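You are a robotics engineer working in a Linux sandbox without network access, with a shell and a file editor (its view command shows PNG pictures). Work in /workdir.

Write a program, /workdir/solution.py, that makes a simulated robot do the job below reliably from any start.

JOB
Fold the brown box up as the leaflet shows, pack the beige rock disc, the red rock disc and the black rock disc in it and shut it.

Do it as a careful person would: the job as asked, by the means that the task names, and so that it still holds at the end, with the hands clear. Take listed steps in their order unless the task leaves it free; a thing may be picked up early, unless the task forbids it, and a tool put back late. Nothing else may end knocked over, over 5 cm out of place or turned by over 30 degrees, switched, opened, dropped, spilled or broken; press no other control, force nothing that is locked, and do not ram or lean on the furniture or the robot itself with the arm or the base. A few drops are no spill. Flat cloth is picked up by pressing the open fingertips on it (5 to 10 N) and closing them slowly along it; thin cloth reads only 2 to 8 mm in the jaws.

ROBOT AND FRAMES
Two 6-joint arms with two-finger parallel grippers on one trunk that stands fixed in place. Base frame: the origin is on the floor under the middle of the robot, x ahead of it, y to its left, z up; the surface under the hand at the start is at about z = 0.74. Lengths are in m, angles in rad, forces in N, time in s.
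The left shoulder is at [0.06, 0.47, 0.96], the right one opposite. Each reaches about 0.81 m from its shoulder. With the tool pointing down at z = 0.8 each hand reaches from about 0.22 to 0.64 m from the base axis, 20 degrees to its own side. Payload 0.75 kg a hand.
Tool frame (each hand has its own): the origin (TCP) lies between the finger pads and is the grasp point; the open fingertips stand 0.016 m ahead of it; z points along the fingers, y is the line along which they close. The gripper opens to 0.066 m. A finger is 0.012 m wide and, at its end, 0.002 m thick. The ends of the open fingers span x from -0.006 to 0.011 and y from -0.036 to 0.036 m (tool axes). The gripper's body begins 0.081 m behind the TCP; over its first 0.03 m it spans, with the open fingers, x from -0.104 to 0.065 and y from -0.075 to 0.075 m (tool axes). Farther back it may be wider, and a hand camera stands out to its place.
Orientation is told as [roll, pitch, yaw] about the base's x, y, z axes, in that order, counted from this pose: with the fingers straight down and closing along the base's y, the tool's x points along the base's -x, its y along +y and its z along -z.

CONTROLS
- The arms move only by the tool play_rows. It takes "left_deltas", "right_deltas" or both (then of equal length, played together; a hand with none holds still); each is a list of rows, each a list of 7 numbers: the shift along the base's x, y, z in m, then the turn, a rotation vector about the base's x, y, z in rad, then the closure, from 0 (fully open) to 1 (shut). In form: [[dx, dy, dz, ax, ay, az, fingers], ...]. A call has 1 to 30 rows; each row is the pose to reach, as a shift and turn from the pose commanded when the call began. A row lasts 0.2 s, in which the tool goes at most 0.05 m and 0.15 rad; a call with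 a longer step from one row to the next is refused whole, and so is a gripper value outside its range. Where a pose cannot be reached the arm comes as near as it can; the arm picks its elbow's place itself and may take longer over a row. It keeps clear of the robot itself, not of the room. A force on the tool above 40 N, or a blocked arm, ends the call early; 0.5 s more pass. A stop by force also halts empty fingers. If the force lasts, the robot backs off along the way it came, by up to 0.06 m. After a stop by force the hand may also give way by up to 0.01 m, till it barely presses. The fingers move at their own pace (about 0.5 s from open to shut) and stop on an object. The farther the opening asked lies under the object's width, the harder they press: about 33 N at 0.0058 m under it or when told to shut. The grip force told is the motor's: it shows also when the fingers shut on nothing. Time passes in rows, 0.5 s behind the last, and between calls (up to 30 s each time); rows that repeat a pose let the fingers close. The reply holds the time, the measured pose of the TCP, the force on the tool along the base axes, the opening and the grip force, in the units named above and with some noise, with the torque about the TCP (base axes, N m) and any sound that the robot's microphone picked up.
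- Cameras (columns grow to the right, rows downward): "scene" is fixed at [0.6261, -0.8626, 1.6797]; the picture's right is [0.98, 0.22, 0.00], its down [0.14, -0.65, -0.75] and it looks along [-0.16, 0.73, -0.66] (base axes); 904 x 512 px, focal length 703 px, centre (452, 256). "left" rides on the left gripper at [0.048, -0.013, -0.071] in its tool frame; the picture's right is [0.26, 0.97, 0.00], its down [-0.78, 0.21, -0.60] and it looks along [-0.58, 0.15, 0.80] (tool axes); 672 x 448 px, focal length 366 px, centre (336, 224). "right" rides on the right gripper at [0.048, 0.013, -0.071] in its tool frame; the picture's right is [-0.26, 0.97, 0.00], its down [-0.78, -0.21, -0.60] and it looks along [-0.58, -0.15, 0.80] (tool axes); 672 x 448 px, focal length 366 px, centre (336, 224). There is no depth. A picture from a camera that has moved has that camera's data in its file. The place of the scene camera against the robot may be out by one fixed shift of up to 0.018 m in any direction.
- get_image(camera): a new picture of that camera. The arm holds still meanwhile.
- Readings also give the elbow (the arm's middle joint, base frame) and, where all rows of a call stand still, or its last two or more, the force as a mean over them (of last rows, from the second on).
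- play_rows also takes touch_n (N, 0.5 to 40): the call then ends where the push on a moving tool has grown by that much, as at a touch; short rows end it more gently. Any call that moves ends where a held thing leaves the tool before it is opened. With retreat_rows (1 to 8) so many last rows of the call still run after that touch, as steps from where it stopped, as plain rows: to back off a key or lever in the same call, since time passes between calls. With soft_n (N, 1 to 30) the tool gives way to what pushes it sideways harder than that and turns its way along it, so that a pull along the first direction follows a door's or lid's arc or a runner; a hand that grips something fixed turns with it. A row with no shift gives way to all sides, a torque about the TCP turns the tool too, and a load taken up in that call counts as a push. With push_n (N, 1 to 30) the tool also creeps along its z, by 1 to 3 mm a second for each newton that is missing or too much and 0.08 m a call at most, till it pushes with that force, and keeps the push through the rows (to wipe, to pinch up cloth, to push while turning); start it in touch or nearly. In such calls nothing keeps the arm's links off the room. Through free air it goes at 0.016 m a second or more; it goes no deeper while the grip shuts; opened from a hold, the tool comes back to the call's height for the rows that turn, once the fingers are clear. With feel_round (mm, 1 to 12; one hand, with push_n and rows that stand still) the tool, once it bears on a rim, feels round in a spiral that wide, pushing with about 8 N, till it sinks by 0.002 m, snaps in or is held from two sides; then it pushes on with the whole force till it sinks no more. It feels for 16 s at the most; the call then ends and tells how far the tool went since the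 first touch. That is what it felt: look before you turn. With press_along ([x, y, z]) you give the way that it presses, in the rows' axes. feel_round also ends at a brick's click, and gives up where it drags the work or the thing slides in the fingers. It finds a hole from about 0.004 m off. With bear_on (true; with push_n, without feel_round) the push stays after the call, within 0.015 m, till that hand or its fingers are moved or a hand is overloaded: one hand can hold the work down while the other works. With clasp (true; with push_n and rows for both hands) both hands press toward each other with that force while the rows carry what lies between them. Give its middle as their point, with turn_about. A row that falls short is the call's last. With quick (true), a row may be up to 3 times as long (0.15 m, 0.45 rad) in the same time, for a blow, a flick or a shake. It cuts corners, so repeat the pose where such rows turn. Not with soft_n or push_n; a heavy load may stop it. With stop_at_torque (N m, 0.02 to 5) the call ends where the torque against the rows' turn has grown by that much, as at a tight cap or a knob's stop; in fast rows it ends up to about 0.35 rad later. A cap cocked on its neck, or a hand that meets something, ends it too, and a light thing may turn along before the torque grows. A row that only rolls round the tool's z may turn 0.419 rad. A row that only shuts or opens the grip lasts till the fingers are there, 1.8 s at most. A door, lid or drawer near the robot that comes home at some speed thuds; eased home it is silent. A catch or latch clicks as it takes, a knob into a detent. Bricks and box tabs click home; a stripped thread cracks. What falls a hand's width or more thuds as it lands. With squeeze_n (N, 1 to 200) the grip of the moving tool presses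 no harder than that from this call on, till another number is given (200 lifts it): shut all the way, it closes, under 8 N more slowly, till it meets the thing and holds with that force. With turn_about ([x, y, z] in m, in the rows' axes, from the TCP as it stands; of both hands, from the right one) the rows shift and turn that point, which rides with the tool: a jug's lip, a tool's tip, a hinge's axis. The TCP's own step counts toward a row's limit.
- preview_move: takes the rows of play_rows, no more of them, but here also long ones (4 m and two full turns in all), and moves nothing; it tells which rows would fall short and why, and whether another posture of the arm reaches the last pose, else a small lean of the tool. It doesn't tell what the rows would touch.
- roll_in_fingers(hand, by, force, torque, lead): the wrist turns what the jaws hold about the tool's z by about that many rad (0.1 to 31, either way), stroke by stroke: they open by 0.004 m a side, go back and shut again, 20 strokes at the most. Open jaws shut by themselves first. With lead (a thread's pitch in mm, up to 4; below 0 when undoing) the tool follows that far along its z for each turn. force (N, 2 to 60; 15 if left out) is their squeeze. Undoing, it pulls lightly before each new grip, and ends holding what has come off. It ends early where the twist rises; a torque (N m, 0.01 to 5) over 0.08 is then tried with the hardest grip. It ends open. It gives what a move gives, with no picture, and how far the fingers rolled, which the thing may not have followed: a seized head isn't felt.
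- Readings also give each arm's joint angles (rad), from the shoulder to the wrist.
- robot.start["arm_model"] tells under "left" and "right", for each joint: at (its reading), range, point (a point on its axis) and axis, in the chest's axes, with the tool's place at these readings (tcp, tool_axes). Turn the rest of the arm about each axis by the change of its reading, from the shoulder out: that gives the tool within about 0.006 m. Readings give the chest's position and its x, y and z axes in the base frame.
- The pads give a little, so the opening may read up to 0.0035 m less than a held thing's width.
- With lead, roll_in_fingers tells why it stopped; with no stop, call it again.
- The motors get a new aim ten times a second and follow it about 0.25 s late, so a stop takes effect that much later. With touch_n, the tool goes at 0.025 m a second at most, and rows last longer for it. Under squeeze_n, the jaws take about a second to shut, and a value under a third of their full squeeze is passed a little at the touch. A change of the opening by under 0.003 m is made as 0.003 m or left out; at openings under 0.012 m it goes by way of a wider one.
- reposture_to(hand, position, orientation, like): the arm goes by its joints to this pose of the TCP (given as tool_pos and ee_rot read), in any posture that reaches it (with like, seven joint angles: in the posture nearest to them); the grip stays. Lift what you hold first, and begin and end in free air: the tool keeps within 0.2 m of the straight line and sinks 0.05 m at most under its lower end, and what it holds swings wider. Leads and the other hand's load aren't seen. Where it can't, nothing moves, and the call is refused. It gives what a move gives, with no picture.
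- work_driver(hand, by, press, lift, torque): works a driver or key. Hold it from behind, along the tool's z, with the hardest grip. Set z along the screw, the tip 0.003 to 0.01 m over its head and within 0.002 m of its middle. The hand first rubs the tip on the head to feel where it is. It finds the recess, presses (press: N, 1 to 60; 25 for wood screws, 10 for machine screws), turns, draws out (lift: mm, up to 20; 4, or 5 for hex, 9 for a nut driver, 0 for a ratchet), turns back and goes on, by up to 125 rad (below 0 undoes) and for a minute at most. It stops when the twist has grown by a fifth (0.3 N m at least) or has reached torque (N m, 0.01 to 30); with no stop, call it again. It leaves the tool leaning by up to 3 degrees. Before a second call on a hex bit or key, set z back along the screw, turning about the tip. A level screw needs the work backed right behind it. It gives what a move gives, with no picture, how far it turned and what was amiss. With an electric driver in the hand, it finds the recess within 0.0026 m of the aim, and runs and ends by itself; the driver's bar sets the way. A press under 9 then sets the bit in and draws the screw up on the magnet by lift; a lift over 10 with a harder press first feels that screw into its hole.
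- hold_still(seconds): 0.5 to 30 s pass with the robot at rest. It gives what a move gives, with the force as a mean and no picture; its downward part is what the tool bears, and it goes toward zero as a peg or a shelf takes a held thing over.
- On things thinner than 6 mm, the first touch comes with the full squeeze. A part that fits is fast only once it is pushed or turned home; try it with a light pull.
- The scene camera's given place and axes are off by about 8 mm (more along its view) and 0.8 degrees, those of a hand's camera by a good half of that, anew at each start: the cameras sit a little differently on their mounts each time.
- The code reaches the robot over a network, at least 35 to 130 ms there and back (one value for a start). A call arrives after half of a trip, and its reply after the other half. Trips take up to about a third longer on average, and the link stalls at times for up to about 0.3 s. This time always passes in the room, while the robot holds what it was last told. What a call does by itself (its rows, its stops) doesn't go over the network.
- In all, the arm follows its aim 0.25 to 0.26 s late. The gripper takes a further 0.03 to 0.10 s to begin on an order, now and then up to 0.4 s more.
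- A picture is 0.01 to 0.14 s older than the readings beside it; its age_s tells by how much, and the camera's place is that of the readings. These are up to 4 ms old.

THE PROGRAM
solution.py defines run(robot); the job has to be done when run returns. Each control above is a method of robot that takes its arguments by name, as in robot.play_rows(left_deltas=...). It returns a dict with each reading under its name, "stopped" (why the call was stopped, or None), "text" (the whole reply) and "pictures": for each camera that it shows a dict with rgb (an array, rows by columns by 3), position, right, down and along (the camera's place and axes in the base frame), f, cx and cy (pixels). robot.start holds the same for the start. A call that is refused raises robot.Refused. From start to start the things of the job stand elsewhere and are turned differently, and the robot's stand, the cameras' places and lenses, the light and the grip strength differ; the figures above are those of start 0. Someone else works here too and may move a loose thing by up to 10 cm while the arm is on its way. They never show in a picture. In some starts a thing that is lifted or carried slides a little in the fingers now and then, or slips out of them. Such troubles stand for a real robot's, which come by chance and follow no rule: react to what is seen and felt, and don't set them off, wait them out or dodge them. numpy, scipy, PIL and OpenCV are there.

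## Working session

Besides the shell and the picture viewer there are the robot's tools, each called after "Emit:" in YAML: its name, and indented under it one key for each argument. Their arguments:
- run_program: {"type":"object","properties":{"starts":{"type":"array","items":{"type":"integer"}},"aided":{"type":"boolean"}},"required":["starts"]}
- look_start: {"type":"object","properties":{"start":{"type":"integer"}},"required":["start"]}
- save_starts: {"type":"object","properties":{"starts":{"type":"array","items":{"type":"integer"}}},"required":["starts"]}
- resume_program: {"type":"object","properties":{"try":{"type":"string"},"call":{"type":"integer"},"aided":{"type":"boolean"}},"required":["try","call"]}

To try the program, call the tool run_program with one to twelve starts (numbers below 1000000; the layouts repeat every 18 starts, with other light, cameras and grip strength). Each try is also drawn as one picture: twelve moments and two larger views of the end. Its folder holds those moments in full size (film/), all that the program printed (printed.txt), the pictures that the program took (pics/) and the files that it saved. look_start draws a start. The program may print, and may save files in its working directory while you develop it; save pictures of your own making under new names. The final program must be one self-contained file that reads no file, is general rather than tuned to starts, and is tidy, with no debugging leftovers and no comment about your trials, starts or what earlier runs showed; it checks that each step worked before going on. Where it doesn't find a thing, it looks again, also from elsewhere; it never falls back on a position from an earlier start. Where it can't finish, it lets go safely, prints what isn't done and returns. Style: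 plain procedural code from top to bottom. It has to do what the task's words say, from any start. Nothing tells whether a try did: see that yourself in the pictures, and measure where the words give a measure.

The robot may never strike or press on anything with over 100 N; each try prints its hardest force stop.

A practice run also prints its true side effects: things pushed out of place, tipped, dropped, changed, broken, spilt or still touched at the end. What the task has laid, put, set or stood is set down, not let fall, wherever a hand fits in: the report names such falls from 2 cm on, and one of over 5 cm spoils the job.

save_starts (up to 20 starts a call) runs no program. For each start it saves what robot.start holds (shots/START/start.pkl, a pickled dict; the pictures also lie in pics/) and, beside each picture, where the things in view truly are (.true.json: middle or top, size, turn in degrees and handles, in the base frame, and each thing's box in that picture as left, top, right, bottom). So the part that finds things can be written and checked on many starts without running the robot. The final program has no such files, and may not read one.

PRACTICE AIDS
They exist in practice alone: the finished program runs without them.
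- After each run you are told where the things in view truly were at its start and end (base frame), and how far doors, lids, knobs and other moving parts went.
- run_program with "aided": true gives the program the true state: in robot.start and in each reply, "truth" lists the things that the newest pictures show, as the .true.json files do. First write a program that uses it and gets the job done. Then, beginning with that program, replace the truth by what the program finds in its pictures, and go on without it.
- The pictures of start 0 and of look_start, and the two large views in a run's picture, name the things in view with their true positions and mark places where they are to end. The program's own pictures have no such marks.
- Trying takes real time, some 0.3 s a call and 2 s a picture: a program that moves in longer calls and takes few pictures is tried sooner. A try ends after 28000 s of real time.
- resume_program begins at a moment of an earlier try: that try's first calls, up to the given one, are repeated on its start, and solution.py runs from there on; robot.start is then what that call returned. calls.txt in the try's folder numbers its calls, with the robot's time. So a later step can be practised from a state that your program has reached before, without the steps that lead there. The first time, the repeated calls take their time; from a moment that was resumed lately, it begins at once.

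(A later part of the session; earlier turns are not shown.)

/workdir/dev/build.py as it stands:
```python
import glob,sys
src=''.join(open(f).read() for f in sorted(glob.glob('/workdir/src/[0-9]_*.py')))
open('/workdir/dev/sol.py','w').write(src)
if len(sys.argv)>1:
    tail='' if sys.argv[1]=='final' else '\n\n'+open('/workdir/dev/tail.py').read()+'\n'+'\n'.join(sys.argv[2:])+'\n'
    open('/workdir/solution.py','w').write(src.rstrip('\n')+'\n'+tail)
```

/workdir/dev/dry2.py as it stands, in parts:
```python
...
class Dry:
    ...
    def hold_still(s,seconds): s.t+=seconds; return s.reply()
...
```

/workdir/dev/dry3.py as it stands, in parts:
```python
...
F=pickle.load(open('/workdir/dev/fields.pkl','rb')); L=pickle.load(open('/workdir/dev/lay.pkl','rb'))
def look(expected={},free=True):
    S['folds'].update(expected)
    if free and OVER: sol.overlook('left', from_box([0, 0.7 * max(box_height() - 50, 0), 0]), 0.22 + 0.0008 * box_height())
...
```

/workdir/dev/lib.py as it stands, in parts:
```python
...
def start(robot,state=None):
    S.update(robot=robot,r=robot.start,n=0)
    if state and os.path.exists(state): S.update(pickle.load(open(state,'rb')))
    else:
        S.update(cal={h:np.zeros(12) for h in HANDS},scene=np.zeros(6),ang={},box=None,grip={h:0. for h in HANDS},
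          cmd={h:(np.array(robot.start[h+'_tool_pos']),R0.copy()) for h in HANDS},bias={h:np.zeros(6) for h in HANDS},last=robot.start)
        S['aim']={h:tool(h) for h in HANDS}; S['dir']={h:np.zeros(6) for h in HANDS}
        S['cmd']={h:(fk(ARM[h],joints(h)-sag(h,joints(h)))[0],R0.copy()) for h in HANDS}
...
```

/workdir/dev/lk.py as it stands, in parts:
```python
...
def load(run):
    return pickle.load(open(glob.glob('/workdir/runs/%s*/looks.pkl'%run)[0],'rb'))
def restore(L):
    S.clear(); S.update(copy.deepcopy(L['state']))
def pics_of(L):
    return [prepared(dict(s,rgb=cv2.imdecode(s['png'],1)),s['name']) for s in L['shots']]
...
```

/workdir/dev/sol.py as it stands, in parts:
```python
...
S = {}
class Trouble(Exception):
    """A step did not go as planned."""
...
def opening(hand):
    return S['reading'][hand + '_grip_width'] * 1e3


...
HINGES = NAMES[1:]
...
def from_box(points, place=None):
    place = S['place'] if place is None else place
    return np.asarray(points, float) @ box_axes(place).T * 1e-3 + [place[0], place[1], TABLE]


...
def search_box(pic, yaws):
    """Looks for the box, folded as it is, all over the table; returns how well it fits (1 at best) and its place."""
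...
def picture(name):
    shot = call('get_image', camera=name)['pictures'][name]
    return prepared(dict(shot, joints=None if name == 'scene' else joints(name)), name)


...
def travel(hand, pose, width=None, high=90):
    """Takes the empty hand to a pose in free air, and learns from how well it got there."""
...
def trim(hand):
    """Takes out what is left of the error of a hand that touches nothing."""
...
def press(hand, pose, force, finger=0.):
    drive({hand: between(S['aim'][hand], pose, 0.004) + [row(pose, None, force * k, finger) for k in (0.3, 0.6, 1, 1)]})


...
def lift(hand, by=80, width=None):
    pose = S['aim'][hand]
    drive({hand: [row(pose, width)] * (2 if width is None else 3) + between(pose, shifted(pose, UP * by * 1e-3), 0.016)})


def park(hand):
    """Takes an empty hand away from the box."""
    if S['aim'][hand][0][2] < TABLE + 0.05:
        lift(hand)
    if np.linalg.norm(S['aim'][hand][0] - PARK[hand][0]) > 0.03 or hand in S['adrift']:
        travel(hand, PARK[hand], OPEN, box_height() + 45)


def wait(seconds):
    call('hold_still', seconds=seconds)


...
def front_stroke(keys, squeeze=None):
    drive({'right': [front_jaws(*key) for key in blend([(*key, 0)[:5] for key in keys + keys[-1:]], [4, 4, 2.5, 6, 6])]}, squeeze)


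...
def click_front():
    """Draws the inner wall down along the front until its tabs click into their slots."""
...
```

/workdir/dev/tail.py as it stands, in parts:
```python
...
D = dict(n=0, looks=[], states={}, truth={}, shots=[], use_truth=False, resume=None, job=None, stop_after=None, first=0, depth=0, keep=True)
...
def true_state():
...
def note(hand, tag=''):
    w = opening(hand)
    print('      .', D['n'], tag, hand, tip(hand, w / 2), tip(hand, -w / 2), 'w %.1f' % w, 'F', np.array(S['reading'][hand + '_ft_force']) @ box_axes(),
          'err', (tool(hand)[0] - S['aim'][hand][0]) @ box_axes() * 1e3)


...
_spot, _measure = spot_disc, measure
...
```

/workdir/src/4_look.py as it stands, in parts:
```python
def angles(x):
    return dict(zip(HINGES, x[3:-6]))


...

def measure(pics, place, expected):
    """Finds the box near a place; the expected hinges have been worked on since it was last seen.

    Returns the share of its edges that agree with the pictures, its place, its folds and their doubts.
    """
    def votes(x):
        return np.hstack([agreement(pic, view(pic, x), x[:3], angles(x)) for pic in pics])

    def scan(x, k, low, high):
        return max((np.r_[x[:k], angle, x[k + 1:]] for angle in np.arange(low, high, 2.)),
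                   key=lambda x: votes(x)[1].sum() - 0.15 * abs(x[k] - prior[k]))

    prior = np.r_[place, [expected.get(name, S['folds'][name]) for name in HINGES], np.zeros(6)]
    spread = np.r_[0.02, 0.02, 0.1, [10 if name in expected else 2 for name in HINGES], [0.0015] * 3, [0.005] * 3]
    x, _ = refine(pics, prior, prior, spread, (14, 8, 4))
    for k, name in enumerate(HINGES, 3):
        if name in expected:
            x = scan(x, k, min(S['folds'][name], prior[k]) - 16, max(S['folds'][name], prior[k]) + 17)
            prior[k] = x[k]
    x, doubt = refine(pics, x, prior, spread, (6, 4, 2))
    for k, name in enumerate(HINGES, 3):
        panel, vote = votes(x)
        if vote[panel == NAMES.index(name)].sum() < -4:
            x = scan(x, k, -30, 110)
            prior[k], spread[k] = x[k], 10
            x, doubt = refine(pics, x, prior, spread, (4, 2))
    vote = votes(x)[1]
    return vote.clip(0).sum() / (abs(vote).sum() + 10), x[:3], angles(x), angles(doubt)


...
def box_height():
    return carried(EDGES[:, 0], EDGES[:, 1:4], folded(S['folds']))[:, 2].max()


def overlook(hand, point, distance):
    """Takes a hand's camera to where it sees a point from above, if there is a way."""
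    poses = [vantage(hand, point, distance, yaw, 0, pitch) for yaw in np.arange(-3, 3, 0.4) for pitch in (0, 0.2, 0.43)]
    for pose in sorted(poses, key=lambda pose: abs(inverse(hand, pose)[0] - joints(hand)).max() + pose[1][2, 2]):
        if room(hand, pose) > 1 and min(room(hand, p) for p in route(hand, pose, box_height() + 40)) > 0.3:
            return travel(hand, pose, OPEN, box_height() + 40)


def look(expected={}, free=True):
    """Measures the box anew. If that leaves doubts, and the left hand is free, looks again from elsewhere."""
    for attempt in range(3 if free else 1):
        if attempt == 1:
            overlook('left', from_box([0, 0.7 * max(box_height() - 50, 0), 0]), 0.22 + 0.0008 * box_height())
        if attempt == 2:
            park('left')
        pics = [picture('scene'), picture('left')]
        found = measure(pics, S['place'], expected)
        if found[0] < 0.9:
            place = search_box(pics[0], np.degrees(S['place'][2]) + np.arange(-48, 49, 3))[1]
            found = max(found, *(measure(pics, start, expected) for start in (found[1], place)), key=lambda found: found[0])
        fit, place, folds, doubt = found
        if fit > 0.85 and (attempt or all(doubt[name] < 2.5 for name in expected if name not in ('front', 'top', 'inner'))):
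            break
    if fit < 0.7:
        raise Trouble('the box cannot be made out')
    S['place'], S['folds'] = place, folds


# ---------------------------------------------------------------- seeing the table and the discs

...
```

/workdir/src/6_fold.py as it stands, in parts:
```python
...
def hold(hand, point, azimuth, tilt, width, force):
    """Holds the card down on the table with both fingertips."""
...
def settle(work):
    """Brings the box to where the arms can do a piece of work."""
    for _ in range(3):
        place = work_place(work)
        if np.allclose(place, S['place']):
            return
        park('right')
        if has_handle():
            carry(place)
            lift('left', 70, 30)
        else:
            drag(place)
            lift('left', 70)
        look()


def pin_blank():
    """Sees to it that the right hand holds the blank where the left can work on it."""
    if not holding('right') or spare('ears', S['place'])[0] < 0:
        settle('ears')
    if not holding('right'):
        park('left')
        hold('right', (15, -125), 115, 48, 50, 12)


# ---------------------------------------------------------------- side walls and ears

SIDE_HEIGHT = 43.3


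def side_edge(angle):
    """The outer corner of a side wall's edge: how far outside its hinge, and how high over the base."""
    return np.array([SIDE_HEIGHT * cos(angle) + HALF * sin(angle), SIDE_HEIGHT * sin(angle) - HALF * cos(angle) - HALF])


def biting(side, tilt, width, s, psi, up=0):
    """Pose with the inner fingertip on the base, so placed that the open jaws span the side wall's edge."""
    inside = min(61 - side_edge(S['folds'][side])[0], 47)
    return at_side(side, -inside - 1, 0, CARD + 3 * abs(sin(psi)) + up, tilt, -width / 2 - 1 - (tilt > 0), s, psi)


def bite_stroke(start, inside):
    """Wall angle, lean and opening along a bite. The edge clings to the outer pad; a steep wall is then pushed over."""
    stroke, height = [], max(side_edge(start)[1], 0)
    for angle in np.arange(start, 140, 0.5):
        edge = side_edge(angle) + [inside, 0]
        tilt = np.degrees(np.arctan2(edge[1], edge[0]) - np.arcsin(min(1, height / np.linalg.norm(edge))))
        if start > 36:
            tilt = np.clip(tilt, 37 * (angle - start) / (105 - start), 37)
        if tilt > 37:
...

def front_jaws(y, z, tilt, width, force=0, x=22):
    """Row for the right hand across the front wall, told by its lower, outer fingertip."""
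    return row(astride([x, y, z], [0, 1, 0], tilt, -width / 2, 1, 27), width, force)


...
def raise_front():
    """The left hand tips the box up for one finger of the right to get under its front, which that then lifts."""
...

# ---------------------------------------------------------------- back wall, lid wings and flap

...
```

```bash
cd /workdir && cat runs/082_start0/printed.txt | cut -c1-240 | sed -n 24,100p; sed -n 250,275p runs/082_start0/calls.txt | cut -c1-200
```

```text
    136 look moved [ 0.1 -0.2  0.1] err [-2.4 -1.9 -0.1] right 45 cpu 0.7
136 t=252 bite_side('right',)
    147 look moved [-1.6  1.   0.4] err [-2.4 -1.2 -0.1] right 71 cpu 0.7
147 t=274 crease_side('left', 15)
154 t=302 overlook('left', [0.371, 0.176, 0.74], np.float64(0.25455557050184924))
    157 look moved [-0.4 -0.2 -0.2] err [-2.9 -1.3 -0.2] left 91, left front ear -24, left back ear -25 cpu 2.4
157 t=305 crease_side('right', 15)
    166 look moved [0.4 0.5 0.1] err [-2.5 -1.  -0.2] right 91, right front ear -22, right back ear -23 cpu 1.2
166 t=329 fold_ears()
166 t=329 roll_ear('left', 'back')
      grip left 2.1 [-2.9  1.1 -2.1]
    178 look moved [-0.4  0.   0. ] err [-2.9 -0.7 -0.4] left back ear 84(-3), left 87 cpu 1.2
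178 t=358 tuck_ear('left', 'back', 168)
    185 look moved [ 1.3 -0.7 -0.1] err [-2.6 -0.7 -0.3] left back ear 93 cpu 0.7
185 t=372 roll_ear('right', 'back')
      grip left 2.1 [ 1.   0.6 -0.5]
    197 look moved [ 1.  -0.2 -0.3] err [-2.3 -0.5 -0.1] right back ear 85, right 87 cpu 1.2
197 t=395 roll_ear('left', 'front')
      grip left 2.1 [-0.5  0.6 -1.7]
    209 look moved [-1.2  0.7  0.4] err [-2.9 -0.2 -0.3] left front ear 84 cpu 1.2
209 t=423 roll_ear('right', 'front')
      grip left 2.1 [-0.7  1.5 -2.8]
    221 look moved [ 1.7  0.3 -0.9] err [-2.8 -0.1 -0.5] right front ear 79, right 83 cpu 1.2
221 t=451 tuck_ear('right', 'front', 164)
    229 look moved [-3.7  2.1  1.1] err [-2.8 -0.2 -0.3] right 86, right front ear 88 cpu 0.7
230 t=469 fold_front()
230 t=469 raise_front()
231 t=469 carry([0.325, 0.06, -26.002],)
      grip left 1.8 [0.3 1.1 0.3]
    237 look moved [1.  1.  0.5] err [-3.  -0.  -0.3]  cpu 0.5
    247 look moved [-1.2  4.  -0.3] err [-3.8  3.4 -0.4] inner 1(+18), front 2, left 92 cpu 1.2
247 t=496 hold('left', (-10, 24), -80, 25, 34, 14)
    257 look moved [ 1.3 -3.2  0.1] err [-3.  -0.2 -0.4] left back ear 90, left 90, front 30 cpu 1.5
257 t=526 roll_front()
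      >> 259 play_rows stopped in row 30 (right hand): the held thing left the tool; the commanded pose is now the measured one []
Trouble while folding the front wall: the inner wall did not come down
262 t=552 withdraw()
    275 look moved [1.1 1.  0.3] err [-2.9 -0.4 -0.3]  cpu 2.0
275 t=570 fold_front()
275 t=570 raise_front()
276 t=570 carry([0.327, 0.063, -25.36],)
      grip left 1.8 [ 0.4 -0.4 -0.7]
    282 look moved [ 0.5 -0.2  0. ] err [-2.7 -0.   0.1] inner 107(-108), top 70(-70), front 90(-34), right front ear 90(-3), right 91, left front ear 90(-5) cpu 0.5
291 t=597 overlook('left', [0.336, 0.081, 0.74], np.float64(0.2830248297284491))
    294 look moved [1.  0.9 0.6] err [-2.7 -0.3 -0.1] front 89(-33), top 70(-70), inner 105(-76), left front ear 90(-6) cpu 5.9 [0.84, 0.83, 0.84, 0.87, 0.86, 0.86]
294 t=602 hold('left', (-10, 24), -80, 25, 34, 14)
    303 look moved [0.3 0.5 0. ] err [-2.4  0.1 -0. ] inner 105(-75), front 89(-34), top 70(-70) cpu 0.7
303 t=632 roll_front()
Trouble while folding the front wall: the inner wall did not come down
308 t=656 withdraw()
    317 look moved [5.9 7.4 1.7] err [-3.1 -1.3 -0.2]  cpu 1.7
317 t=671 fold_front()
317 t=671 raise_front()
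318 t=671 carry([0.325, 0.06, -26.002],)
      grip left 1.8 [-1.6 -0.3  0.6]
    324 look moved [2.9 1.8 1.1] err [-2.9 -0.4 -0. ] inner 64(-55), front 52, top 35(-35), right front ear 88, left front ear 88(-4) cpu 1.3 [0.9, 0.9, 0.89]
    332 look moved [-2.4  1.6 -0.6] err [-2.9 -0.2 -0.1] top 35(-34), inner 64(+34) cpu 1.0
332 t=699 hold('left', (-10, 24), -80, 25, 34, 14)
    342 look moved [ 1.  -1.2 -0.2] err [-2.9 -0.4 -0.3] top 35(-34), inner 64(+34) cpu 2.0 [0.87, 0.88, 0.9]
342 t=727 roll_front()
      >> 347 play_rows stopped in row 2 (right hand): the held thing left the tool; the commanded pose is now the measured one []
Trouble while folding the front wall: the inner wall did not come down
348 t=754 withdraw()
Not done: folding the front wall, folding the back wall, folding the wings and the flap, packing the discs, shutting the box
END calls 359 t 772.5
250 508.5 s play_rows
251 509.5 s play_rows
252 510.4 s play_rows
253 512.4 s play_rows
254 519.1 s play_rows
255 525.5 s play_rows
256 525.5 s get_image
257 525.6 s get_image
258 534.2 s play_rows
259 541.2 s play_rows
260 543.5 s play_rows
261 549.1 s hold_still
262 552.0 s play_rows
263 553.0 s hold_still
264 554.2 s play_rows
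265 555.3 s play_rows
266 557.1 s play_rows
267 558.0 s play_rows
268 558.8 s reposture_to
269 562.7 s play_rows
270 564.5 s play_rows
271 565.4 s play_rows
272 566.1 s reposture_to
273 569.5 s play_rows
274 569.5 s get_image
275 569.6 s get_image
```

```bash
cd /workdir && cat > dev/x3.py <<'EOF'
_drive=drive
def drive(paths,squeeze=None):
    _drive(paths,squeeze)
    if D.get('verbose'):
        for h in paths: note(h,'%s ff %.1f'%(traceback.extract_stack()[-2].name,S['reading'][h+'_finger_force']))
def snap(tag='',cams=('scene','right')):
    D['truth']={}
    for c in cams: picture(c)
    f=true_state()[1]; print('   snap',D['n'],tag,{k:round(f[k]) for k in ('front','top','inner') if k in f})
EOF
cat > dev/x3a.py <<'EOF'
D['resume']=('082_start0',257)
def job():
    D['verbose']=True
    front_stroke([(-190, 30, 45, 26), (-170, 20, 45, 0), (-140, 18, 47, 0), (-127, 30, 47, 0), (-130, 33.5, 46, 20),
                  (-143, 21, 45, 55), (-133, 23, 45, 62), (-117, 26, 45, 64), (-100, 26, 45, 64), (-86, 23, 45, 64),
                  (-75, 20, 43, 62), (-66.5, 12, 44, 59), (-62.8, 11, 38, 53), (-62.8, 11, 25, 45), (-62.8, 11, 14.5, 36),
                  (-62.8, 11, 6.5, 26)], 12)
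    snap()
    wait(5)
    front_stroke([(-62.8, 11, 6.5, 26), (-67, 12, 2, 38, 3), (-67, 4, 0, 38, 10), (-62.5, 4, 0, 29, 6),
                  (-62.5, 4, 0, 14, 4), (-62.5, 4, 0, 8, 4)], 200)
    snap()
    front_stroke([(-62.5, 4, 0, 8, 4)]); snap()
    click_front(); snap()
D['job']=job
EOF
python3 dev/build.py dev "$(cat dev/x3.py dev/x3a.py)"
```

```text
(no output)
```

Emit:
resume_program:
  try: "082_start0"
  call: 257
  aided: true

```text
start 0: the program ran to its end; ended at 555 s after 15 calls; force stops 0; side effects: disc box is still touched; disc box front is still touched; disc box inner is still touched; picture: runs/087_start0/film.png
truly, at the start (base frame, m): brown box middle [0.317, 0.175, 0.741], turned -45.0 degrees; rock disc middle [0.455, -0.065, 0.753], turned -164.0 degrees; brown box inside top [0.319, 0.176, 0.743], turned -45.0 degrees; rock disc middle [0.496, -0.134, 0.753], turned -149.0 degrees; rock disc middle [0.537, -0.202, 0.753], turned -134.0 degrees; brown box right front ear middle [0.341, 0.031, 0.741], turned to -0.0 degrees (shut 90.0, open 0.0); disc tray middle [0.496, -0.134, 0.744], turned -149.0 degrees; brown box right side middle [0.402, 0.092, 0.741], turned to 0.0 degrees (shut 90.0, open 0.0); brown box inner wall middle [0.224, 0.08, 0.741], turned to 0.0 degrees (shut 90.0, open 0.0); brown box wall top middle [0.241, 0.098, 0.741], turned to -0.0 degrees (shut 90.0, open 0.0); brown box front wall middle [0.259, 0.115, 0.741], turned to -0.0 degrees (shut 90.0, open 0.0); brown box back wall middle [0.376, 0.234, 0.741], turned to -0.0 degrees (shut 90.0, open 0.0); brown box left side middle [0.233, 0.258, 0.741], turned to 0.0 degrees (shut 90.0, open 0.0); brown box right back ear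 middle [0.459, 0.15, 0.741], turned to 0.0 degrees (shut 90.0, open 0.0); brown box left front ear middle [0.174, 0.197, 0.741], turned to -0.0 degrees (shut 90.0, open 0.0); brown box left back ear middle [0.292, 0.316, 0.741], turned to 0.0 degrees (shut 90.0, open 0.0)
truly, at the end (base frame, m): brown box middle [0.33, 0.062, 0.741], turned -25.0 degrees; rock disc middle [0.455, -0.065, 0.753], turned -164.0 degrees; brown box inside top [0.33, 0.064, 0.743], turned -25.0 degrees; rock disc middle [0.496, -0.134, 0.753], turned -149.0 degrees; rock disc middle [0.537, -0.202, 0.753], turned -134.0 degrees; brown box front wall middle [0.303, 0.007, 0.763], turned to 89.5 degrees (shut 90.0, open 0.0); brown box inner wall middle [0.306, 0.013, 0.764], turned to 98.7 degrees (shut 90.0, open 0.0); brown box wall top middle [0.305, 0.01, 0.785], turned to 81.8 degrees (shut 90.0, open 0.0); brown box back wall middle [0.365, 0.138, 0.741], turned to 0.0 degrees (shut 90.0, open 0.0); brown box left back ear middle [0.29, 0.146, 0.763], turned to 89.4 degrees (shut 90.0, open 0.0); brown box right side middle [0.417, 0.021, 0.763], turned to 90.9 degrees (shut 90.0, open 0.0); brown box right back ear middle [0.42, 0.086, 0.762], turned to 85.2 degrees (shut 90.0, open 0.0); brown box left side middle [0.243, 0.104, 0.763], turned to 90.9 degrees (shut 90.0, open 0.0); brown box lid middle [0.399, 0.208, 0.742], turned to 0.3 degrees (shut 90.0, open 0.0); brown box right lid wing middle [0.497, 0.164, 0.742], turned to 0.0 degrees (shut 90.0, open 0.0); brown box lid flap middle [0.43, 0.275, 0.742], turned to 0.1 degrees (shut 90.0, open 0.0)
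truly, parts that move: brown box right front ear turns from 90 (shut) to 0 (open) degrees: -0 at the start, -50.1 to 140.9 on the way, 92.6 at the end; brown box right side turns from 90 (shut) to 0 (open) degrees: 0 at the start, 0 to 154.6 on the way, 90.9 at the end; brown box inner wall turns from 90 (shut) to 0 (open) degrees: 0 at the start, 0 to 109.4 on the way, 98.7 at the end; brown box wall top turns from 90 (shut) to 0 (open) degrees: -0 at the start, -0.2 to 98.5 on the way, 81.8 at the end; brown box front wall turns from 90 (shut) to 0 (open) degrees: -0 at the start, -3.5 to 90.7 on the way, 89.5 at the end; brown box back wall turns from 90 (shut) to 0 (open) degrees: -0 at the start, -0.3 to 1.3 on the way, 0 at the end; brown box left side turns from 90 (shut) to 0 (open) degrees: 0 at the start, 0 to 154.5 on the way, 90.9 at the end; brown box right back ear turns from 90 (shut) to 0 (open) degrees: 0 at the start, -50.6 to 152 on the way, 85.2 at the end
      >> 259 play_rows stopped in row 30 (right hand): the held thing left the tool; the commanded pose is now the measured one []
      . 260 front_stroke ff 7.1 right [ 25.1 -34.4  17.9] [ 24.8 -62.3  14.5] w 28.1 F [-1.8 -8.7  7.5] err [2.9 1.4 3.7]
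   snap 262  {'front': 91, 'top': 98, 'inner': 47}
      . 264 front_stroke ff 23.7 right [ 24.4 -53.7   4. ] [ 24.4 -61.9   4. ] w 8.2 F [0.8 4.3 1.6] err [2.4 0.6 0. ]
   snap 266  {'front': 90, 'top': 71, 'inner': 109}
      . 267 front_stroke ff 23.4 right [ 24.8 -54.    3.6] [ 24.8 -62.3   3.5] w 8.3 F [1.5 3.5 0. ] err [ 2.7  0.3 -0.4]
   snap 269  {'front': 90, 'top': 71, 'inner': 109}
269 t=552 click_front()
      >> 270 play_rows None ['heard: click, click']
      . 270 front_stroke ff 5.7 right [ 24.5 -53.    4. ] [ 24.4 -62.3   3.9] w 9.3 F [ 0.9  5.8 11.4] err [ 2.3  0.2 -5. ]
   snap 272  {'front': 90, 'top': 82, 'inner': 99}
END calls 272 t 555.3
```

```bash
cd /workdir && cat > dev/x3a.py <<'EOF'
def run(robot):
    print(robot.start['text'])
    print(robot.hold_still(seconds=1)['text'])
EOF
python3 dev/build.py dev "$(cat dev/x3.py dev/x3a.py)"
```

```text
(no output)
```

Emit:
resume_program:
  try: "082_start0"
  call: 262

```text
start 0: the program ran to its end; ended at 554 s after 1 calls; force stops 0; side effects: disc box is still touched; disc box front is still touched; disc box inner is still touched; picture: runs/088_start0/film.png
truly, at the start (base frame, m): brown box middle [0.317, 0.175, 0.741], turned -45.0 degrees; rock disc middle [0.455, -0.065, 0.753], turned -164.0 degrees; brown box inside top [0.319, 0.176, 0.743], turned -45.0 degrees; rock disc middle [0.496, -0.134, 0.753], turned -149.0 degrees; rock disc middle [0.537, -0.202, 0.753], turned -134.0 degrees; brown box right front ear middle [0.341, 0.031, 0.741], turned to -0.0 degrees (shut 90.0, open 0.0); disc tray middle [0.496, -0.134, 0.744], turned -149.0 degrees; brown box right side middle [0.402, 0.092, 0.741], turned to 0.0 degrees (shut 90.0, open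 0.0); brown box inner wall middle [0.224, 0.08, 0.741], turned to 0.0 degrees (shut 90.0, open 0.0); brown box wall top middle [0.241, 0.098, 0.741], turned to -0.0 degrees (shut 90.0, open 0.0); brown box front wall middle [0.259, 0.115, 0.741], turned to -0.0 degrees (shut 90.0, open 0.0); brown box back wall middle [0.376, 0.234, 0.741], turned to -0.0 degrees (shut 90.0, open 0.0); brown box left side middle [0.233, 0.258, 0.741], turned to 0.0 degrees (shut 90.0, open 0.0); brown box right back ear middle [0.459, 0.15, 0.741], turned to 0.0 degrees (shut 90.0, open 0.0); brown box left front ear middle [0.174, 0.197, 0.741], turned to -0.0 degrees (shut 90.0, open 0.0); brown box left back ear middle [0.292, 0.316, 0.741], turned to 0.0 degrees (shut 90.0, open 0.0)
truly, at the end (base frame, m): brown box middle [0.33, 0.063, 0.741], turned -25.0 degrees; rock disc middle [0.455, -0.065, 0.753], turned -164.0 degrees; brown box inside top [0.331, 0.064, 0.743], turned -25.0 degrees; rock disc middle [0.496, -0.134, 0.753], turned -149.0 degrees; rock disc middle [0.537, -0.202, 0.753], turned -134.0 degrees; brown box front wall middle [0.304, 0.007, 0.763], turned to 90.0 degrees (shut 90.0, open 0.0); brown box inner wall middle [0.306, 0.013, 0.766], turned to 109.5 degrees (shut 90.0, open 0.0); brown box wall top middle [0.305, 0.01, 0.786], turned to 70.7 degrees (shut 90.0, open 0.0); brown box back wall middle [0.365, 0.138, 0.741], turned to 0.0 degrees (shut 90.0, open 0.0); brown box left back ear middle [0.29, 0.146, 0.763], turned to 89.4 degrees (shut 90.0, open 0.0); brown box right side middle [0.417, 0.022, 0.763], turned to 90.7 degrees (shut 90.0, open 0.0); brown box right back ear middle [0.421, 0.086, 0.763], turned to 85.2 degrees (shut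 90.0, open 0.0); brown box left side middle [0.243, 0.104, 0.763], turned to 90.7 degrees (shut 90.0, open 0.0); brown box lid middle [0.399, 0.208, 0.742], turned to 0.2 degrees (shut 90.0, open 0.0); brown box right lid wing middle [0.497, 0.165, 0.742], turned to 0.0 degrees (shut 90.0, open 0.0); brown box lid flap middle [0.43, 0.275, 0.742], turned to 0.1 degrees (shut 90.0, open 0.0)
truly, parts that move: brown box right front ear turns from 90 (shut) to 0 (open) degrees: -0 at the start, -0 to 93.9 on the way, 89.6 at the end; brown box right side turns from 90 (shut) to 0 (open) degrees: 0 at the start, 0 to 90.7 on the way, 90.7 at the end; brown box inner wall turns from 90 (shut) to 0 (open) degrees: 0 at the start, 0 to 109.5 on the way, 109.5 at the end; brown box wall top turns from 90 (shut) to 0 (open) degrees: -0 at the start, -0 to 98.4 on the way, 70.7 at the end; brown box front wall turns from 90 (shut) to 0 (open) degrees: -0 at the start, -0 to 90.7 on the way, 90 at the end; brown box back wall turns from 90 (shut) to 0 (open) degrees: -0 at the start, -0 to -0 on the way, 0 at the end; brown box left side turns from 90 (shut) to 0 (open) degrees: 0 at the start, 0 to 90.7 on the way, 90.7 at the end; brown box right back ear turns from 90 (shut) to 0 (open) degrees: 0 at the start, 0 to 85.2 on the way, 85.2 at the end
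t: 552.0
left_tool_pos: [0.3356, 0.0995, 0.7578]
left_ee_rot: [0.009, 0.445, 1.342]
left_ft_force: [-3.1, 3.4, 23.2]
left_torque: [-0.09, -0.07, 0.07]
left_grip_width: 0.0336
left_finger_force: 0.1
left_joint angles: [0.768, 0.618, 0.0, 1.834, 0.742, 0.586, 1.501]
left_elbow: [0.2202, 0.315, 1.1701]
right_tool_pos: [0.3351, 0.0008, 0.7573]
right_ee_rot: [0.056, 0.432, -0.396]
right_ft_force: [4.0, 6.0, 0.9]
right_torque: [0.23, -0.15, 0.12]
right_grip_width: 0.0125
right_finger_force: 24.9
right_joint angles: [0.888, 0.995, 0.0, 1.045, 0.464, 1.213, 1.105]
right_elbow: [0.2393, -0.2499, 1.0741]
right joints allow a turn about the tool's z of: [1.92, -4.189]
chest position: [-0.0004, -0.0, 0.96]
chest axes: [[1.0, 0.0, 0.0003], [0.0, 1.0, 0.0], [-0.0003, 0.0, 1.0]]
t: 553.5
left_tool_pos: [0.3357, 0.0996, 0.7578]
left_ee_rot: [0.009, 0.445, 1.342]
left_ft_force: [-1.2, 3.3, 25.8]
left_mean force: [-2.35, 3.1, 25.42]
left_torque: [-0.07, -0.03, 0.07]
left_grip_width: 0.0336
left_finger_force: 0.0
left_joint angles: [0.768, 0.62, 0.0, 1.834, 0.742, 0.586, 1.501]
left_elbow: [0.2202, 0.315, 1.1701]
right_tool_pos: [0.3343, -0.0008, 0.7572]
right_ee_rot: [0.047, 0.435, -0.402]
right_ft_force: [3.4, 5.4, 0.8]
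right_mean force: [3.35, 4.41, 1.11]
right_torque: [-0.07, 0.19, 0.14]
right_grip_width: 0.0082
right_finger_force: 27.6
right_joint angles: [0.888, 0.993, 0.0, 1.047, 0.461, 1.218, 1.112]
right_elbow: [0.2393, -0.2499, 1.0741]
chest position: [-0.0004, -0.0, 0.96]
chest axes: [[1.0, 0.0, 0.0003], [0.0, 1.0, 0.0], [-0.0003, 0.0, 1.0]]
```

```bash
cd /workdir && cat dev/t80.py dev/lk.py; python3 - <<'EOF'
import pickle
L=pickle.load(open('runs/082_start9/looks.pkl','rb'))
print([(l['n'],l['by'],len(l['shots'])) for l in L][-6:])
EOF
python3 dev/lk.py 082_start9 497
```

```text
from lk import *
k3=np.array([1e3,1e3,57.3])
for run in sys.argv[1].split(','):
  Ls=load(run); ns=[int(a) for a in sys.argv[2:]]; tiles=[]
  for L in Ls:
    if L['by']=='calibrate' or L['place'] is None or (ns and L['n'] not in ns): continue
    restore(L); pics=pics_of(L); t=time.process_time(); q,S['place'],S['folds'],S['doubt']=measure(pics,S['place'],L['expected']); t=time.process_time()-t
    print(L['n'],L['by'],'q %.2f'%q,'cpu %.1f'%t,(S['place']-L['place'])*k3,
       '; '.join('%s%s %.0f%+.1f(%.1f)'%('*'*(n in L['expected']),n,v,S['folds'][n]-v,S['doubt'][n]) for n,v in L['folds'].items() if n in L['expected'] or abs(S['folds'][n]-v)>2.5))
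    if ns:
        for pic in pics:
            k=2; im=overlay(pic,S['place'],S['folds'],k=k); tiles.append(crop(pic,im,S['place'],k))
  if ns: sheet([tiles[i:i+2] for i in range(0,len(tiles),2)],'v.png')
import sys,pickle,time,copy; sys.path.insert(0,'/workdir/dev')
import sol; from sol import *
np.set_printoptions(precision=1,suppress=True,linewidth=220)
import glob
def load(run):
    return pickle.load(open(glob.glob('/workdir/runs/%s*/looks.pkl'%run)[0],'rb'))
def restore(L):
    S.clear(); S.update(copy.deepcopy(L['state']))
def pics_of(L):
    return [prepared(dict(s,rgb=cv2.imdecode(s['png'],1)),s['name']) for s in L['shots']]
def overlay(pic,place,folds,color=(255,255,0),im=None,k=1):
    im=cv2.resize(pic['rgb'],None,fx=k,fy=k,interpolation=cv2.INTER_CUBIC) if im is None else im
    fr=folded(folds); cam=camera(pic)
    P=project(pic,cam,from_box(carried(EDGES[:,0],EDGES[:,1:4],fr),place))
    for p in P:
        if np.abs(p).max()<3000: cv2.circle(im,tuple(np.round((p+0.5)*k-0.5).astype(int).tolist()),0 if k<2 else 1,color,-1)
    return im
def crop(pic,im,place,k=1,size=(330,260)):
    if pic['name']!='scene': return cv2.resize(im,(int(size[1]*k*1.5),size[1]*k),interpolation=cv2.INTER_AREA)
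    c=project(pic,camera(pic),from_box([0,45,20],place))*k; w,h=size[0]*k,size[1]*k
    return cv2.getRectSubPix(im,(w,h),(round(c[0])+0.5,round(c[1])+0.5))
def sheet(rows,name):
    W=max(sum(i.shape[1] for i in r) for r in rows)
    cv2.imwrite('/workdir/'+name,np.vstack([np.pad(np.hstack(r),((0,0),(0,W-sum(i.shape[1] for i in r)),(0,0))) for r in rows])[...,::-1])
if __name__=='__main__':
    Ls=load(sys.argv[1]); ns=[int(a) for a in sys.argv[2:]]; tiles=[]
    for L in Ls:
        if L['by']=='calibrate' or L['n'] not in ns: continue
        restore(L); folds={**S['folds'],**L['folds']}; place=S['place'] if L['place'] is None else L['place']
        for pic in pics_of(L):
            t=crop(pic,pic['rgb'].copy(),place); cv2.putText(t,str(L['n']),(3,15),0,0.5,(255,255,0)); tiles.append(t)
    sheet([tiles[i:i+4] for i in range(0,len(tiles),4)],'v.png')
[(431, 'roll_flap', 4), (442, 'pack_disc', 4), (454, 'pack_disc', 4), (466, 'pack_disc', 3), (472, 'shut', 3), (497, 'shut', 4)]
```

```bash
cd /workdir && python3 dev/t80.py 082_start9 497
```

```text
497 shut q 0.99 cpu 3.2 [-3.8  1.   0.1] *back 87+1.0(0.4); *lid 95-5.4(0.5); right back ear 89+2.7(1.7); top 95-12.5(2.0); *flap 84-31.9(1.8); inner 84+9.8(2.0)
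```

View /workdir/v.png

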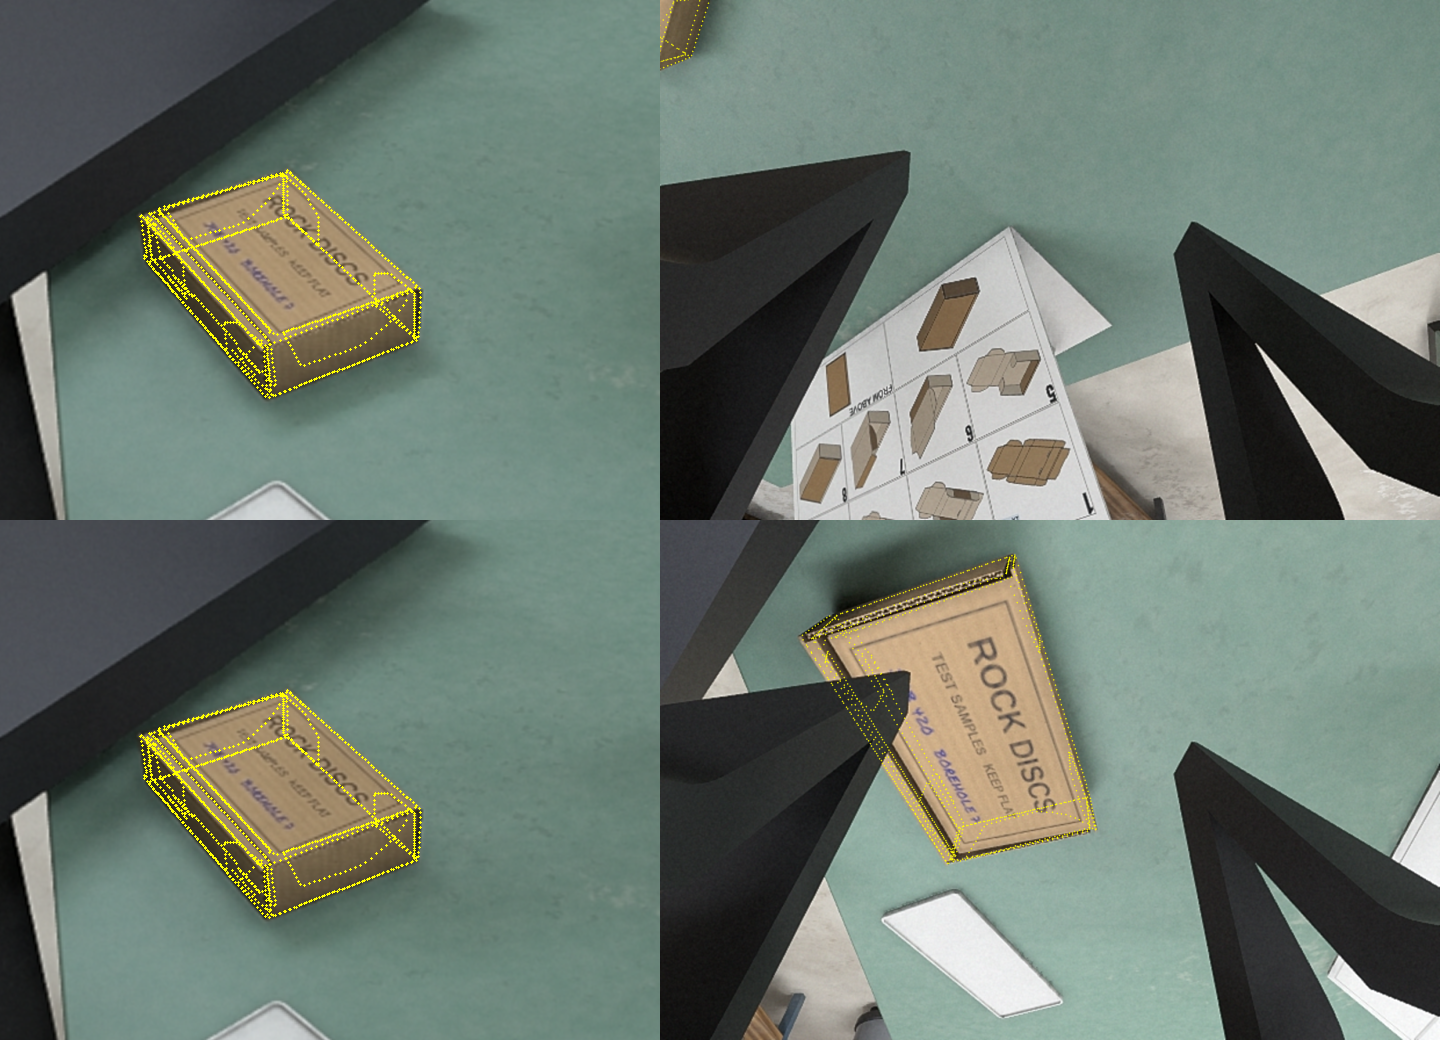

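```bash
cd /workdir && python3 - <<'EOF'
s=open('src/4_look.py').read()
old=s[s.index("def look(expected={}, free=True):"):s.index("# ---------------------------------------------------------------- seeing the table and the discs")]
new='''def look(expected={}, free=True, others=()):
    """Measures the box anew. If that leaves doubts, and the left hand is free, looks again from elsewhere.

    expected holds the angles that the last piece of work should have left; others are what else may have come of it.
    """
    def best(*starts):
        return max((measure(pics, start, guess) for start in starts for guess in (expected, *others)), key=lambda found: found[0])

    for attempt in range(3 if free else 1):
        if attempt == 1:
            overlook('left', from_box([0, 0.7 * max(box_height() - 50, 0), 0]), 0.22 + 0.0008 * box_height())
        if attempt == 2:
            park('left')
        pics = [picture('scene'), picture('left')]
        found = best(S['place'])
        if found[0] < 0.9:
            place = search_box(pics[0], np.degrees(S['place'][2]) + np.arange(-48, 49, 3))[1]
            found = max(found, best(found[1], place), key=lambda found: found[0])
        fit, place, folds, doubt = found
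        if fit > 0.85 and (attempt or all(doubt[name] < 2.5 for name in expected if name not in ('front', 'top', 'inner'))):
            break
    if fit < 0.7:
        raise Trouble('the box cannot be made out')
    S['place'], S['folds'] = place, folds


'''
s=s.replace(old,new)
open('src/4_look.py','w').write(s)

s=open('src/6_fold.py').read()
old=s[s.index("    lift('left', 70, 30)\n    look()\n    hold_floor()"):s.index("# ---------------------------------------------------------------- back wall, lid wings and flap")]
new='''    lift('left', 70, 30)
    look()
    hold_floor()
    front_stroke([(-146, 7, 50, 60), (-143, 14, 50, 56), (-135, 28, 50, 45), (-125, 41, 48, 35), (-113, 53, 45, 26),
                  (-99, 63, 42, 26), (-84, 70, 40, 26), (-70, 73, 38, 26), (-90, 66, 42, 26), (-112, 52, 45, 26),
                  (-135, 36, 45, 26), (-150, 25, 45, 26), (-172, 38, 45, 26), (-190, 30, 45, 26)])
    look({'front': 30, 'top': 0, 'inner': 0}, False)
    if S['folds']['front'] < 20:
        raise Trouble('the front did not come up')


def hold_floor():
    hold('left', (-10, 24), -80, 25, 34, 14)


def roll_front():
    """From under the raised front, one finger rolls the inner wall over it, while the other stands the front up."""
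    front_stroke([(-190, 30, 45, 26), (-170, 20, 45, 0), (-140, 18, 47, 0), (-127, 30, 47, 0), (-130, 33.5, 46, 20),
                  (-143, 21, 45, 55), (-133, 23, 45, 62), (-117, 26, 45, 64), (-100, 26, 45, 64), (-86, 23, 45, 64),
                  (-75, 20, 43, 62), (-66.5, 12, 44, 59), (-62.8, 11, 38, 53), (-62.8, 11, 25, 45), (-62.8, 11, 14.5, 36),
                  (-62.8, 11, 6.5, 26)], 12)
    wait(5)
    front_stroke([(-62.8, 11, 6.5, 26), (-67, 12, 2, 38, 3)], 200)


def click_front():
    """Presses the inner wall against the front, and draws it down until its tabs click into their slots."""
    front_stroke([(-67, 12, 2, 38, 3), (-67, 4, 0, 38, 10), (-62.5, 4, 0, 29, 6), (-62.5, 4, 0, 14, 4), (-62.5, 4, 0, 8, 4)])
    wait(1)
    if not 6 < opening('right') < 13:
        raise Trouble('the inner wall did not come down')
    for _ in range(4):
        front_stroke([(-62.5, 4, 0, 8), (-64.5, 5, 0, 15), (-64.5, 18, 0, 15, -3), (-62, 14, 0, 8), (-62, 9, 0, 8, 12)], 12)
        if S['clicks'] >= 2:
            front_stroke([(-62, 9, 0, 8), (-75, 9, 0, 33), (-75, 9, 0, 33), (-75, 60, 0, 33)], 200)
            return
    raise Trouble('the tabs did not click')


def fold_front():
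    if S['clicks'] < 2:
        look(others=[dict(zip(('front', 'top', 'inner'), stage)) for stage in FRONT_STAGES[:3 * S['tries']]])
        if S['folds']['front'] < 20:
            raise_front()
        else:
            settle('front')
            hold_floor()
            travel('right', front_jaws(*((-190, 30, 45, 26) if S['folds']['inner'] < 85 else (-80, 62, 2, 56)))[:2], 56)
            trim('right')
        if S['folds']['inner'] < 85:
            roll_front()
        else:
            front_stroke([(-80, 62, 2, 56), (-80, 14, 2, 56), (-67, 12, 2, 38, 3)])
        click_front()
        park('left')
    S['folds'].update(front=89, top=84, inner=96)
    look(free=False)
    travel('right', front_jaws(-57, 58, 0, 0)[:2], 0, 60)
    trim('right')
    press('right', front_jaws(-57, 46, 0, 0)[:2], 15)
    lift('right', 20)


'''
s=s.replace(old,new)
s=s.replace('''def front_jaws(y, z,''','''FRONT_STAGES = ((30, 0, 0), (52, 35, 65), (89, 70, 107))


def front_jaws(y, z,''')
open('src/6_fold.py','w').write(s)
EOF
python3 dev/build.py; cd dev; cat > t83.py <<'EOF'
from lk import *
Ls=load('082_start9'); L=[l for l in Ls if l['n']==497][0]
for sel in (slice(0,2),slice(2,4)):
  for g in ({'back':88,'lid':92},{'back':45,'lid':45,'flap':62},{}):
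    restore(L); S['folds'].update(back=88,lid=92,flap=87); pics=pics_of(L)[sel]
    q,p,f,d=measure(pics,S['place'],g); print(g,'%.3f'%q,{k:(round(f[k]),round(d[k],1)) for k in('back','lid','flap','left wing','right wing')})
Ls=load('082_start0')
for L in Ls:
  if L['n']>=240 and L['by']!='calibrate':
    print(L['n'],{k:round(L['folds'][k]) for k in('front','top','inner') if k in L['folds']},[s['name'] for s in L['shots']])
    for g in [{}]+[dict(zip(('front','top','inner'),st)) for st in FRONT_STAGES]:
        restore(L); pics=pics_of(L)[:2]; q,p,f,d=measure(pics,S['place'],g); print('     ',list(g.values()),'%.3f'%q,[round(f[k]) for k in('front','top','inner')])
EOF
python3 t83.py
```

```text
{'back': 88, 'lid': 92} 0.975 {'back': (88, np.float64(0.7)), 'lid': (90, np.float64(0.9)), 'flap': (87, np.float64(2.0)), 'left wing': (89, np.float64(2.0)), 'right wing': (91, np.float64(2.0))}
{'back': 45, 'lid': 45, 'flap': 62} 0.978 {'back': (88, np.float64(0.7)), 'lid': (90, np.float64(0.8)), 'flap': (53, np.float64(2.6)), 'left wing': (89, np.float64(2.0)), 'right wing': (91, np.float64(2.0))}
{} 0.975 {'back': (88, np.float64(0.6)), 'lid': (90, np.float64(0.8)), 'flap': (87, np.float64(2.0)), 'left wing': (89, np.float64(2.0)), 'right wing': (91, np.float64(2.0))}
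{'back': 88, 'lid': 92} 0.977 {'back': (88, np.float64(0.6)), 'lid': (90, np.float64(0.7)), 'flap': (87, np.float64(2.0)), 'left wing': (88, np.float64(2.0)), 'right wing': (91, np.float64(2.0))}
{'back': 45, 'lid': 45, 'flap': 62} 0.980 {'back': (88, np.float64(0.6)), 'lid': (90, np.float64(0.7)), 'flap': (48, np.float64(1.1)), 'left wing': (89, np.float64(2.0)), 'right wing': (91, np.float64(2.0))}
{} 0.977 {'back': (88, np.float64(0.6)), 'lid': (90, np.float64(0.6)), 'flap': (87, np.float64(2.0)), 'left wing': (88, np.float64(2.0)), 'right wing': (91, np.float64(2.0))}
247 {'front': 2, 'top': 1, 'inner': 1} ['scene', 'left']
      [] 0.939 [3, 0, 18]
      [30, 0, 0] 0.916 [8, -3, 0]
      [52, 35, 65] 0.951 [8, -32, 54]
      [89, 70, 107] 0.937 [7, 3, 7]
257 {'front': 30, 'top': 0, 'inner': 1} ['scene', 'left']
      [] 0.941 [28, 0, 2]
      [30, 0, 0] 0.942 [29, -1, 1]
      [52, 35, 65] 0.847 [-12, 49, 69]
      [89, 70, 107] 0.852 [-10, 38, 108]
275 {} ['scene', 'left', 'scene']
      [] 0.953 [56, 0, -1]
      [30, 0, 0] 0.924 [56, 5, 4]
      [52, 35, 65] 0.947 [58, -14, 10]
      [89, 70, 107] 0.971 [55, 80, 107]
282 {'front': 90, 'top': 70, 'inner': 107} ['scene', 'left']
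      [] 0.907 [56, 0, -1]
      [30, 0, 0] 0.871 [56, 3, 7]
      [52, 35, 65] 0.874 [55, 44, 68]
      [89, 70, 107] 0.944 [91, 70, 107]
294 {'front': 89, 'top': 70, 'inner': 105} ['scene', 'left', 'scene', 'left']
      [] 0.839 [56, 0, 30]
      [30, 0, 0] 0.841 [55, 6, 23]
      [52, 35, 65] 0.918 [74, 67, 91]
      [89, 70, 107] 0.967 [91, 70, 102]
303 {'front': 89, 'top': 70, 'inner': 105} ['scene', 'left']
      [] 0.903 [55, 0, 29]
      [30, 0, 0] 0.907 [55, 10, 19]
      [52, 35, 65] 0.929 [55, 55, 88]
      [89, 70, 107] 0.916 [55, 80, 108]
317 {} ['scene', 'left', 'scene']
      [] 0.938 [51, 0, 9]
      [30, 0, 0] 0.936 [48, 11, 2]
      [52, 35, 65] 0.975 [50, 45, 54]
      [89, 70, 107] 0.953 [92, 15, 108]
324 {'front': 52, 'top': 35, 'inner': 64} ['scene', 'left']
      [] 0.898 [50, 0, 9]
      [30, 0, 0] 0.902 [49, 11, 4]
      [52, 35, 65] 0.946 [49, 39, 59]
      [89, 70, 107] 0.896 [91, 70, 109]
332 {'front': 52, 'top': 35, 'inner': 64} ['scene', 'left']
      [] 0.948 [53, 0, 98]
      [30, 0, 0] 0.944 [54, 10, 87]
      [52, 35, 65] 0.937 [51, 41, 58]
      [89, 70, 107] 0.884 [92, 93, 108]
342 {'front': 52, 'top': 35, 'inner': 64} ['scene', 'left']
      [] 0.892 [51, 0, 98]
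      [30, 0, 0] 0.908 [50, 14, 86]
      [52, 35, 65] 0.920 [50, 41, 60]
      [89, 70, 107] 0.860 [93, -15, 104]
```

```bash
cd /workdir && python3 - <<'EOF'
s=open('src/4_look.py').read()
s=s.replace('''def measure(pics, place, expected):
    """Finds the box near a place; the expected hinges have been worked on since it was last seen.
''','''def measure(pics, place, before, expected):
    """Finds the box near a place; some hinges have been worked on, and lie between their former and expected angles.
''')
s=s.replace("[expected.get(name, S['folds'][name]) for name in HINGES]","[expected.get(name, before[name]) for name in HINGES]")
s=s.replace("min(S['folds'][name], prior[k]) - 16, max(S['folds'][name], prior[k]) + 17","min(before[name], prior[k]) - 16, max(before[name], prior[k]) + 17")
s=s.replace('''        return max((measure(pics, start, guess) for start in starts for guess in (expected, *others)), key=lambda found: found[0])

    for attempt in range(3 if free else 1):''','''        guesses = [(S['folds'], expected)] + [({**S['folds'], **other}, other) for other in others]
        return max((measure(pics, start, *guess) for start in starts for guess in guesses), key=lambda found: found[0])

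    for attempt in range(bool(others), 3 if free else 1):''')
open('src/4_look.py','w').write(s)
s=open('dev/tail.py').read()
s=s.replace("def measure(pics, place, expected):\n    out = _measure(pics, place, expected)","def measure(*a):\n    out = _measure(*a)")
open('dev/tail.py','w').write(s)
s=open('dev/t80.py').read()
s=s.replace("measure(pics,S['place'],L['expected'])","measure(pics,S['place'],S['folds'],L['expected'])")
open('dev/t80.py','w').write(s)
s=open('dev/t83.py').read()
s=s.replace("measure(pics,S['place'],g)","measure(pics,S['place'],{**S['folds'],**g},g)").replace("pics=pics_of(L)[:2]","pics=pics_of(L); pics=pics[2:4] if len(pics)==4 and pics[3]['name']=='left' else pics[:2]")
open('dev/t83.py','w').write(s)
s=open('dev/dry3.py').read()
s=s.replace("def look(expected={},free=True):","def look(expected={},free=True,others=()):")
open('dev/dry3.py','w').write(s)
EOF
python3 dev/build.py; cd dev; python3 t83.py | tail -n +7
```

```text
247 {'front': 2, 'top': 1, 'inner': 1} ['scene', 'left']
      [] 0.939 [3, 0, 18]
      [30, 0, 0] 0.914 [9, -6, 2]
      [52, 35, 65] 0.873 [-28, 18, 54]
      [89, 70, 107] 0.933 [9, -31, 38]
257 {'front': 30, 'top': 0, 'inner': 1} ['scene', 'left']
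      [] 0.941 [28, 0, 2]
      [30, 0, 0] 0.942 [28, 0, 1]
      [52, 35, 65] 0.836 [-10, 52, 84]
      [89, 70, 107] 0.810 [28, 74, 111]
275 {} ['scene', 'left', 'scene']
      [] 0.953 [56, 0, -1]
      [30, 0, 0] 0.953 [56, 1, -3]
      [52, 35, 65] 0.955 [56, 39, 102]
      [89, 70, 107] 0.979 [90, 83, 108]
282 {'front': 90, 'top': 70, 'inner': 107} ['scene', 'left']
      [] 0.907 [56, 0, -1]
      [30, 0, 0] 0.878 [55, 4, 7]
      [52, 35, 65] 0.871 [55, 44, 69]
      [89, 70, 107] 0.946 [91, 70, 107]
294 {'front': 89, 'top': 70, 'inner': 105} ['scene', 'left', 'scene', 'left']
      [] 0.866 [56, 0, 29]
      [30, 0, 0] 0.884 [82, -16, -8]
      [52, 35, 65] 0.818 [55, 51, 54]
      [89, 70, 107] 0.983 [90, 72, 102]
303 {'front': 89, 'top': 70, 'inner': 105} ['scene', 'left']
      [] 0.903 [55, 0, 29]
      [30, 0, 0] 0.891 [55, 2, 9]
      [52, 35, 65] 0.928 [55, 55, 88]
      [89, 70, 107] 0.964 [90, 84, 107]
317 {} ['scene', 'left', 'scene']
      [] 0.938 [51, 0, 9]
      [30, 0, 0] 0.936 [48, 11, 2]
      [52, 35, 65] 0.975 [50, 41, 58]
      [89, 70, 107] 0.965 [91, 87, 113]
324 {'front': 52, 'top': 35, 'inner': 64} ['scene', 'left']
      [] 0.898 [50, 0, 9]
      [30, 0, 0] 0.901 [49, 12, 4]
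      [52, 35, 65] 0.945 [49, 46, 51]
      [89, 70, 107] 0.894 [91, 69, 108]
332 {'front': 52, 'top': 35, 'inner': 64} ['scene', 'left']
      [] 0.948 [53, 0, 98]
      [30, 0, 0] 0.841 [50, 12, 1]
      [52, 35, 65] 0.939 [51, 39, 60]
      [89, 70, 107] 0.883 [92, 93, 108]
342 {'front': 52, 'top': 35, 'inner': 64} ['scene', 'left']
      [] 0.892 [51, 0, 98]
      [30, 0, 0] 0.840 [48, 12, 2]
      [52, 35, 65] 0.920 [50, 42, 59]
      [89, 70, 107] 0.873 [92, 76, 107]
```

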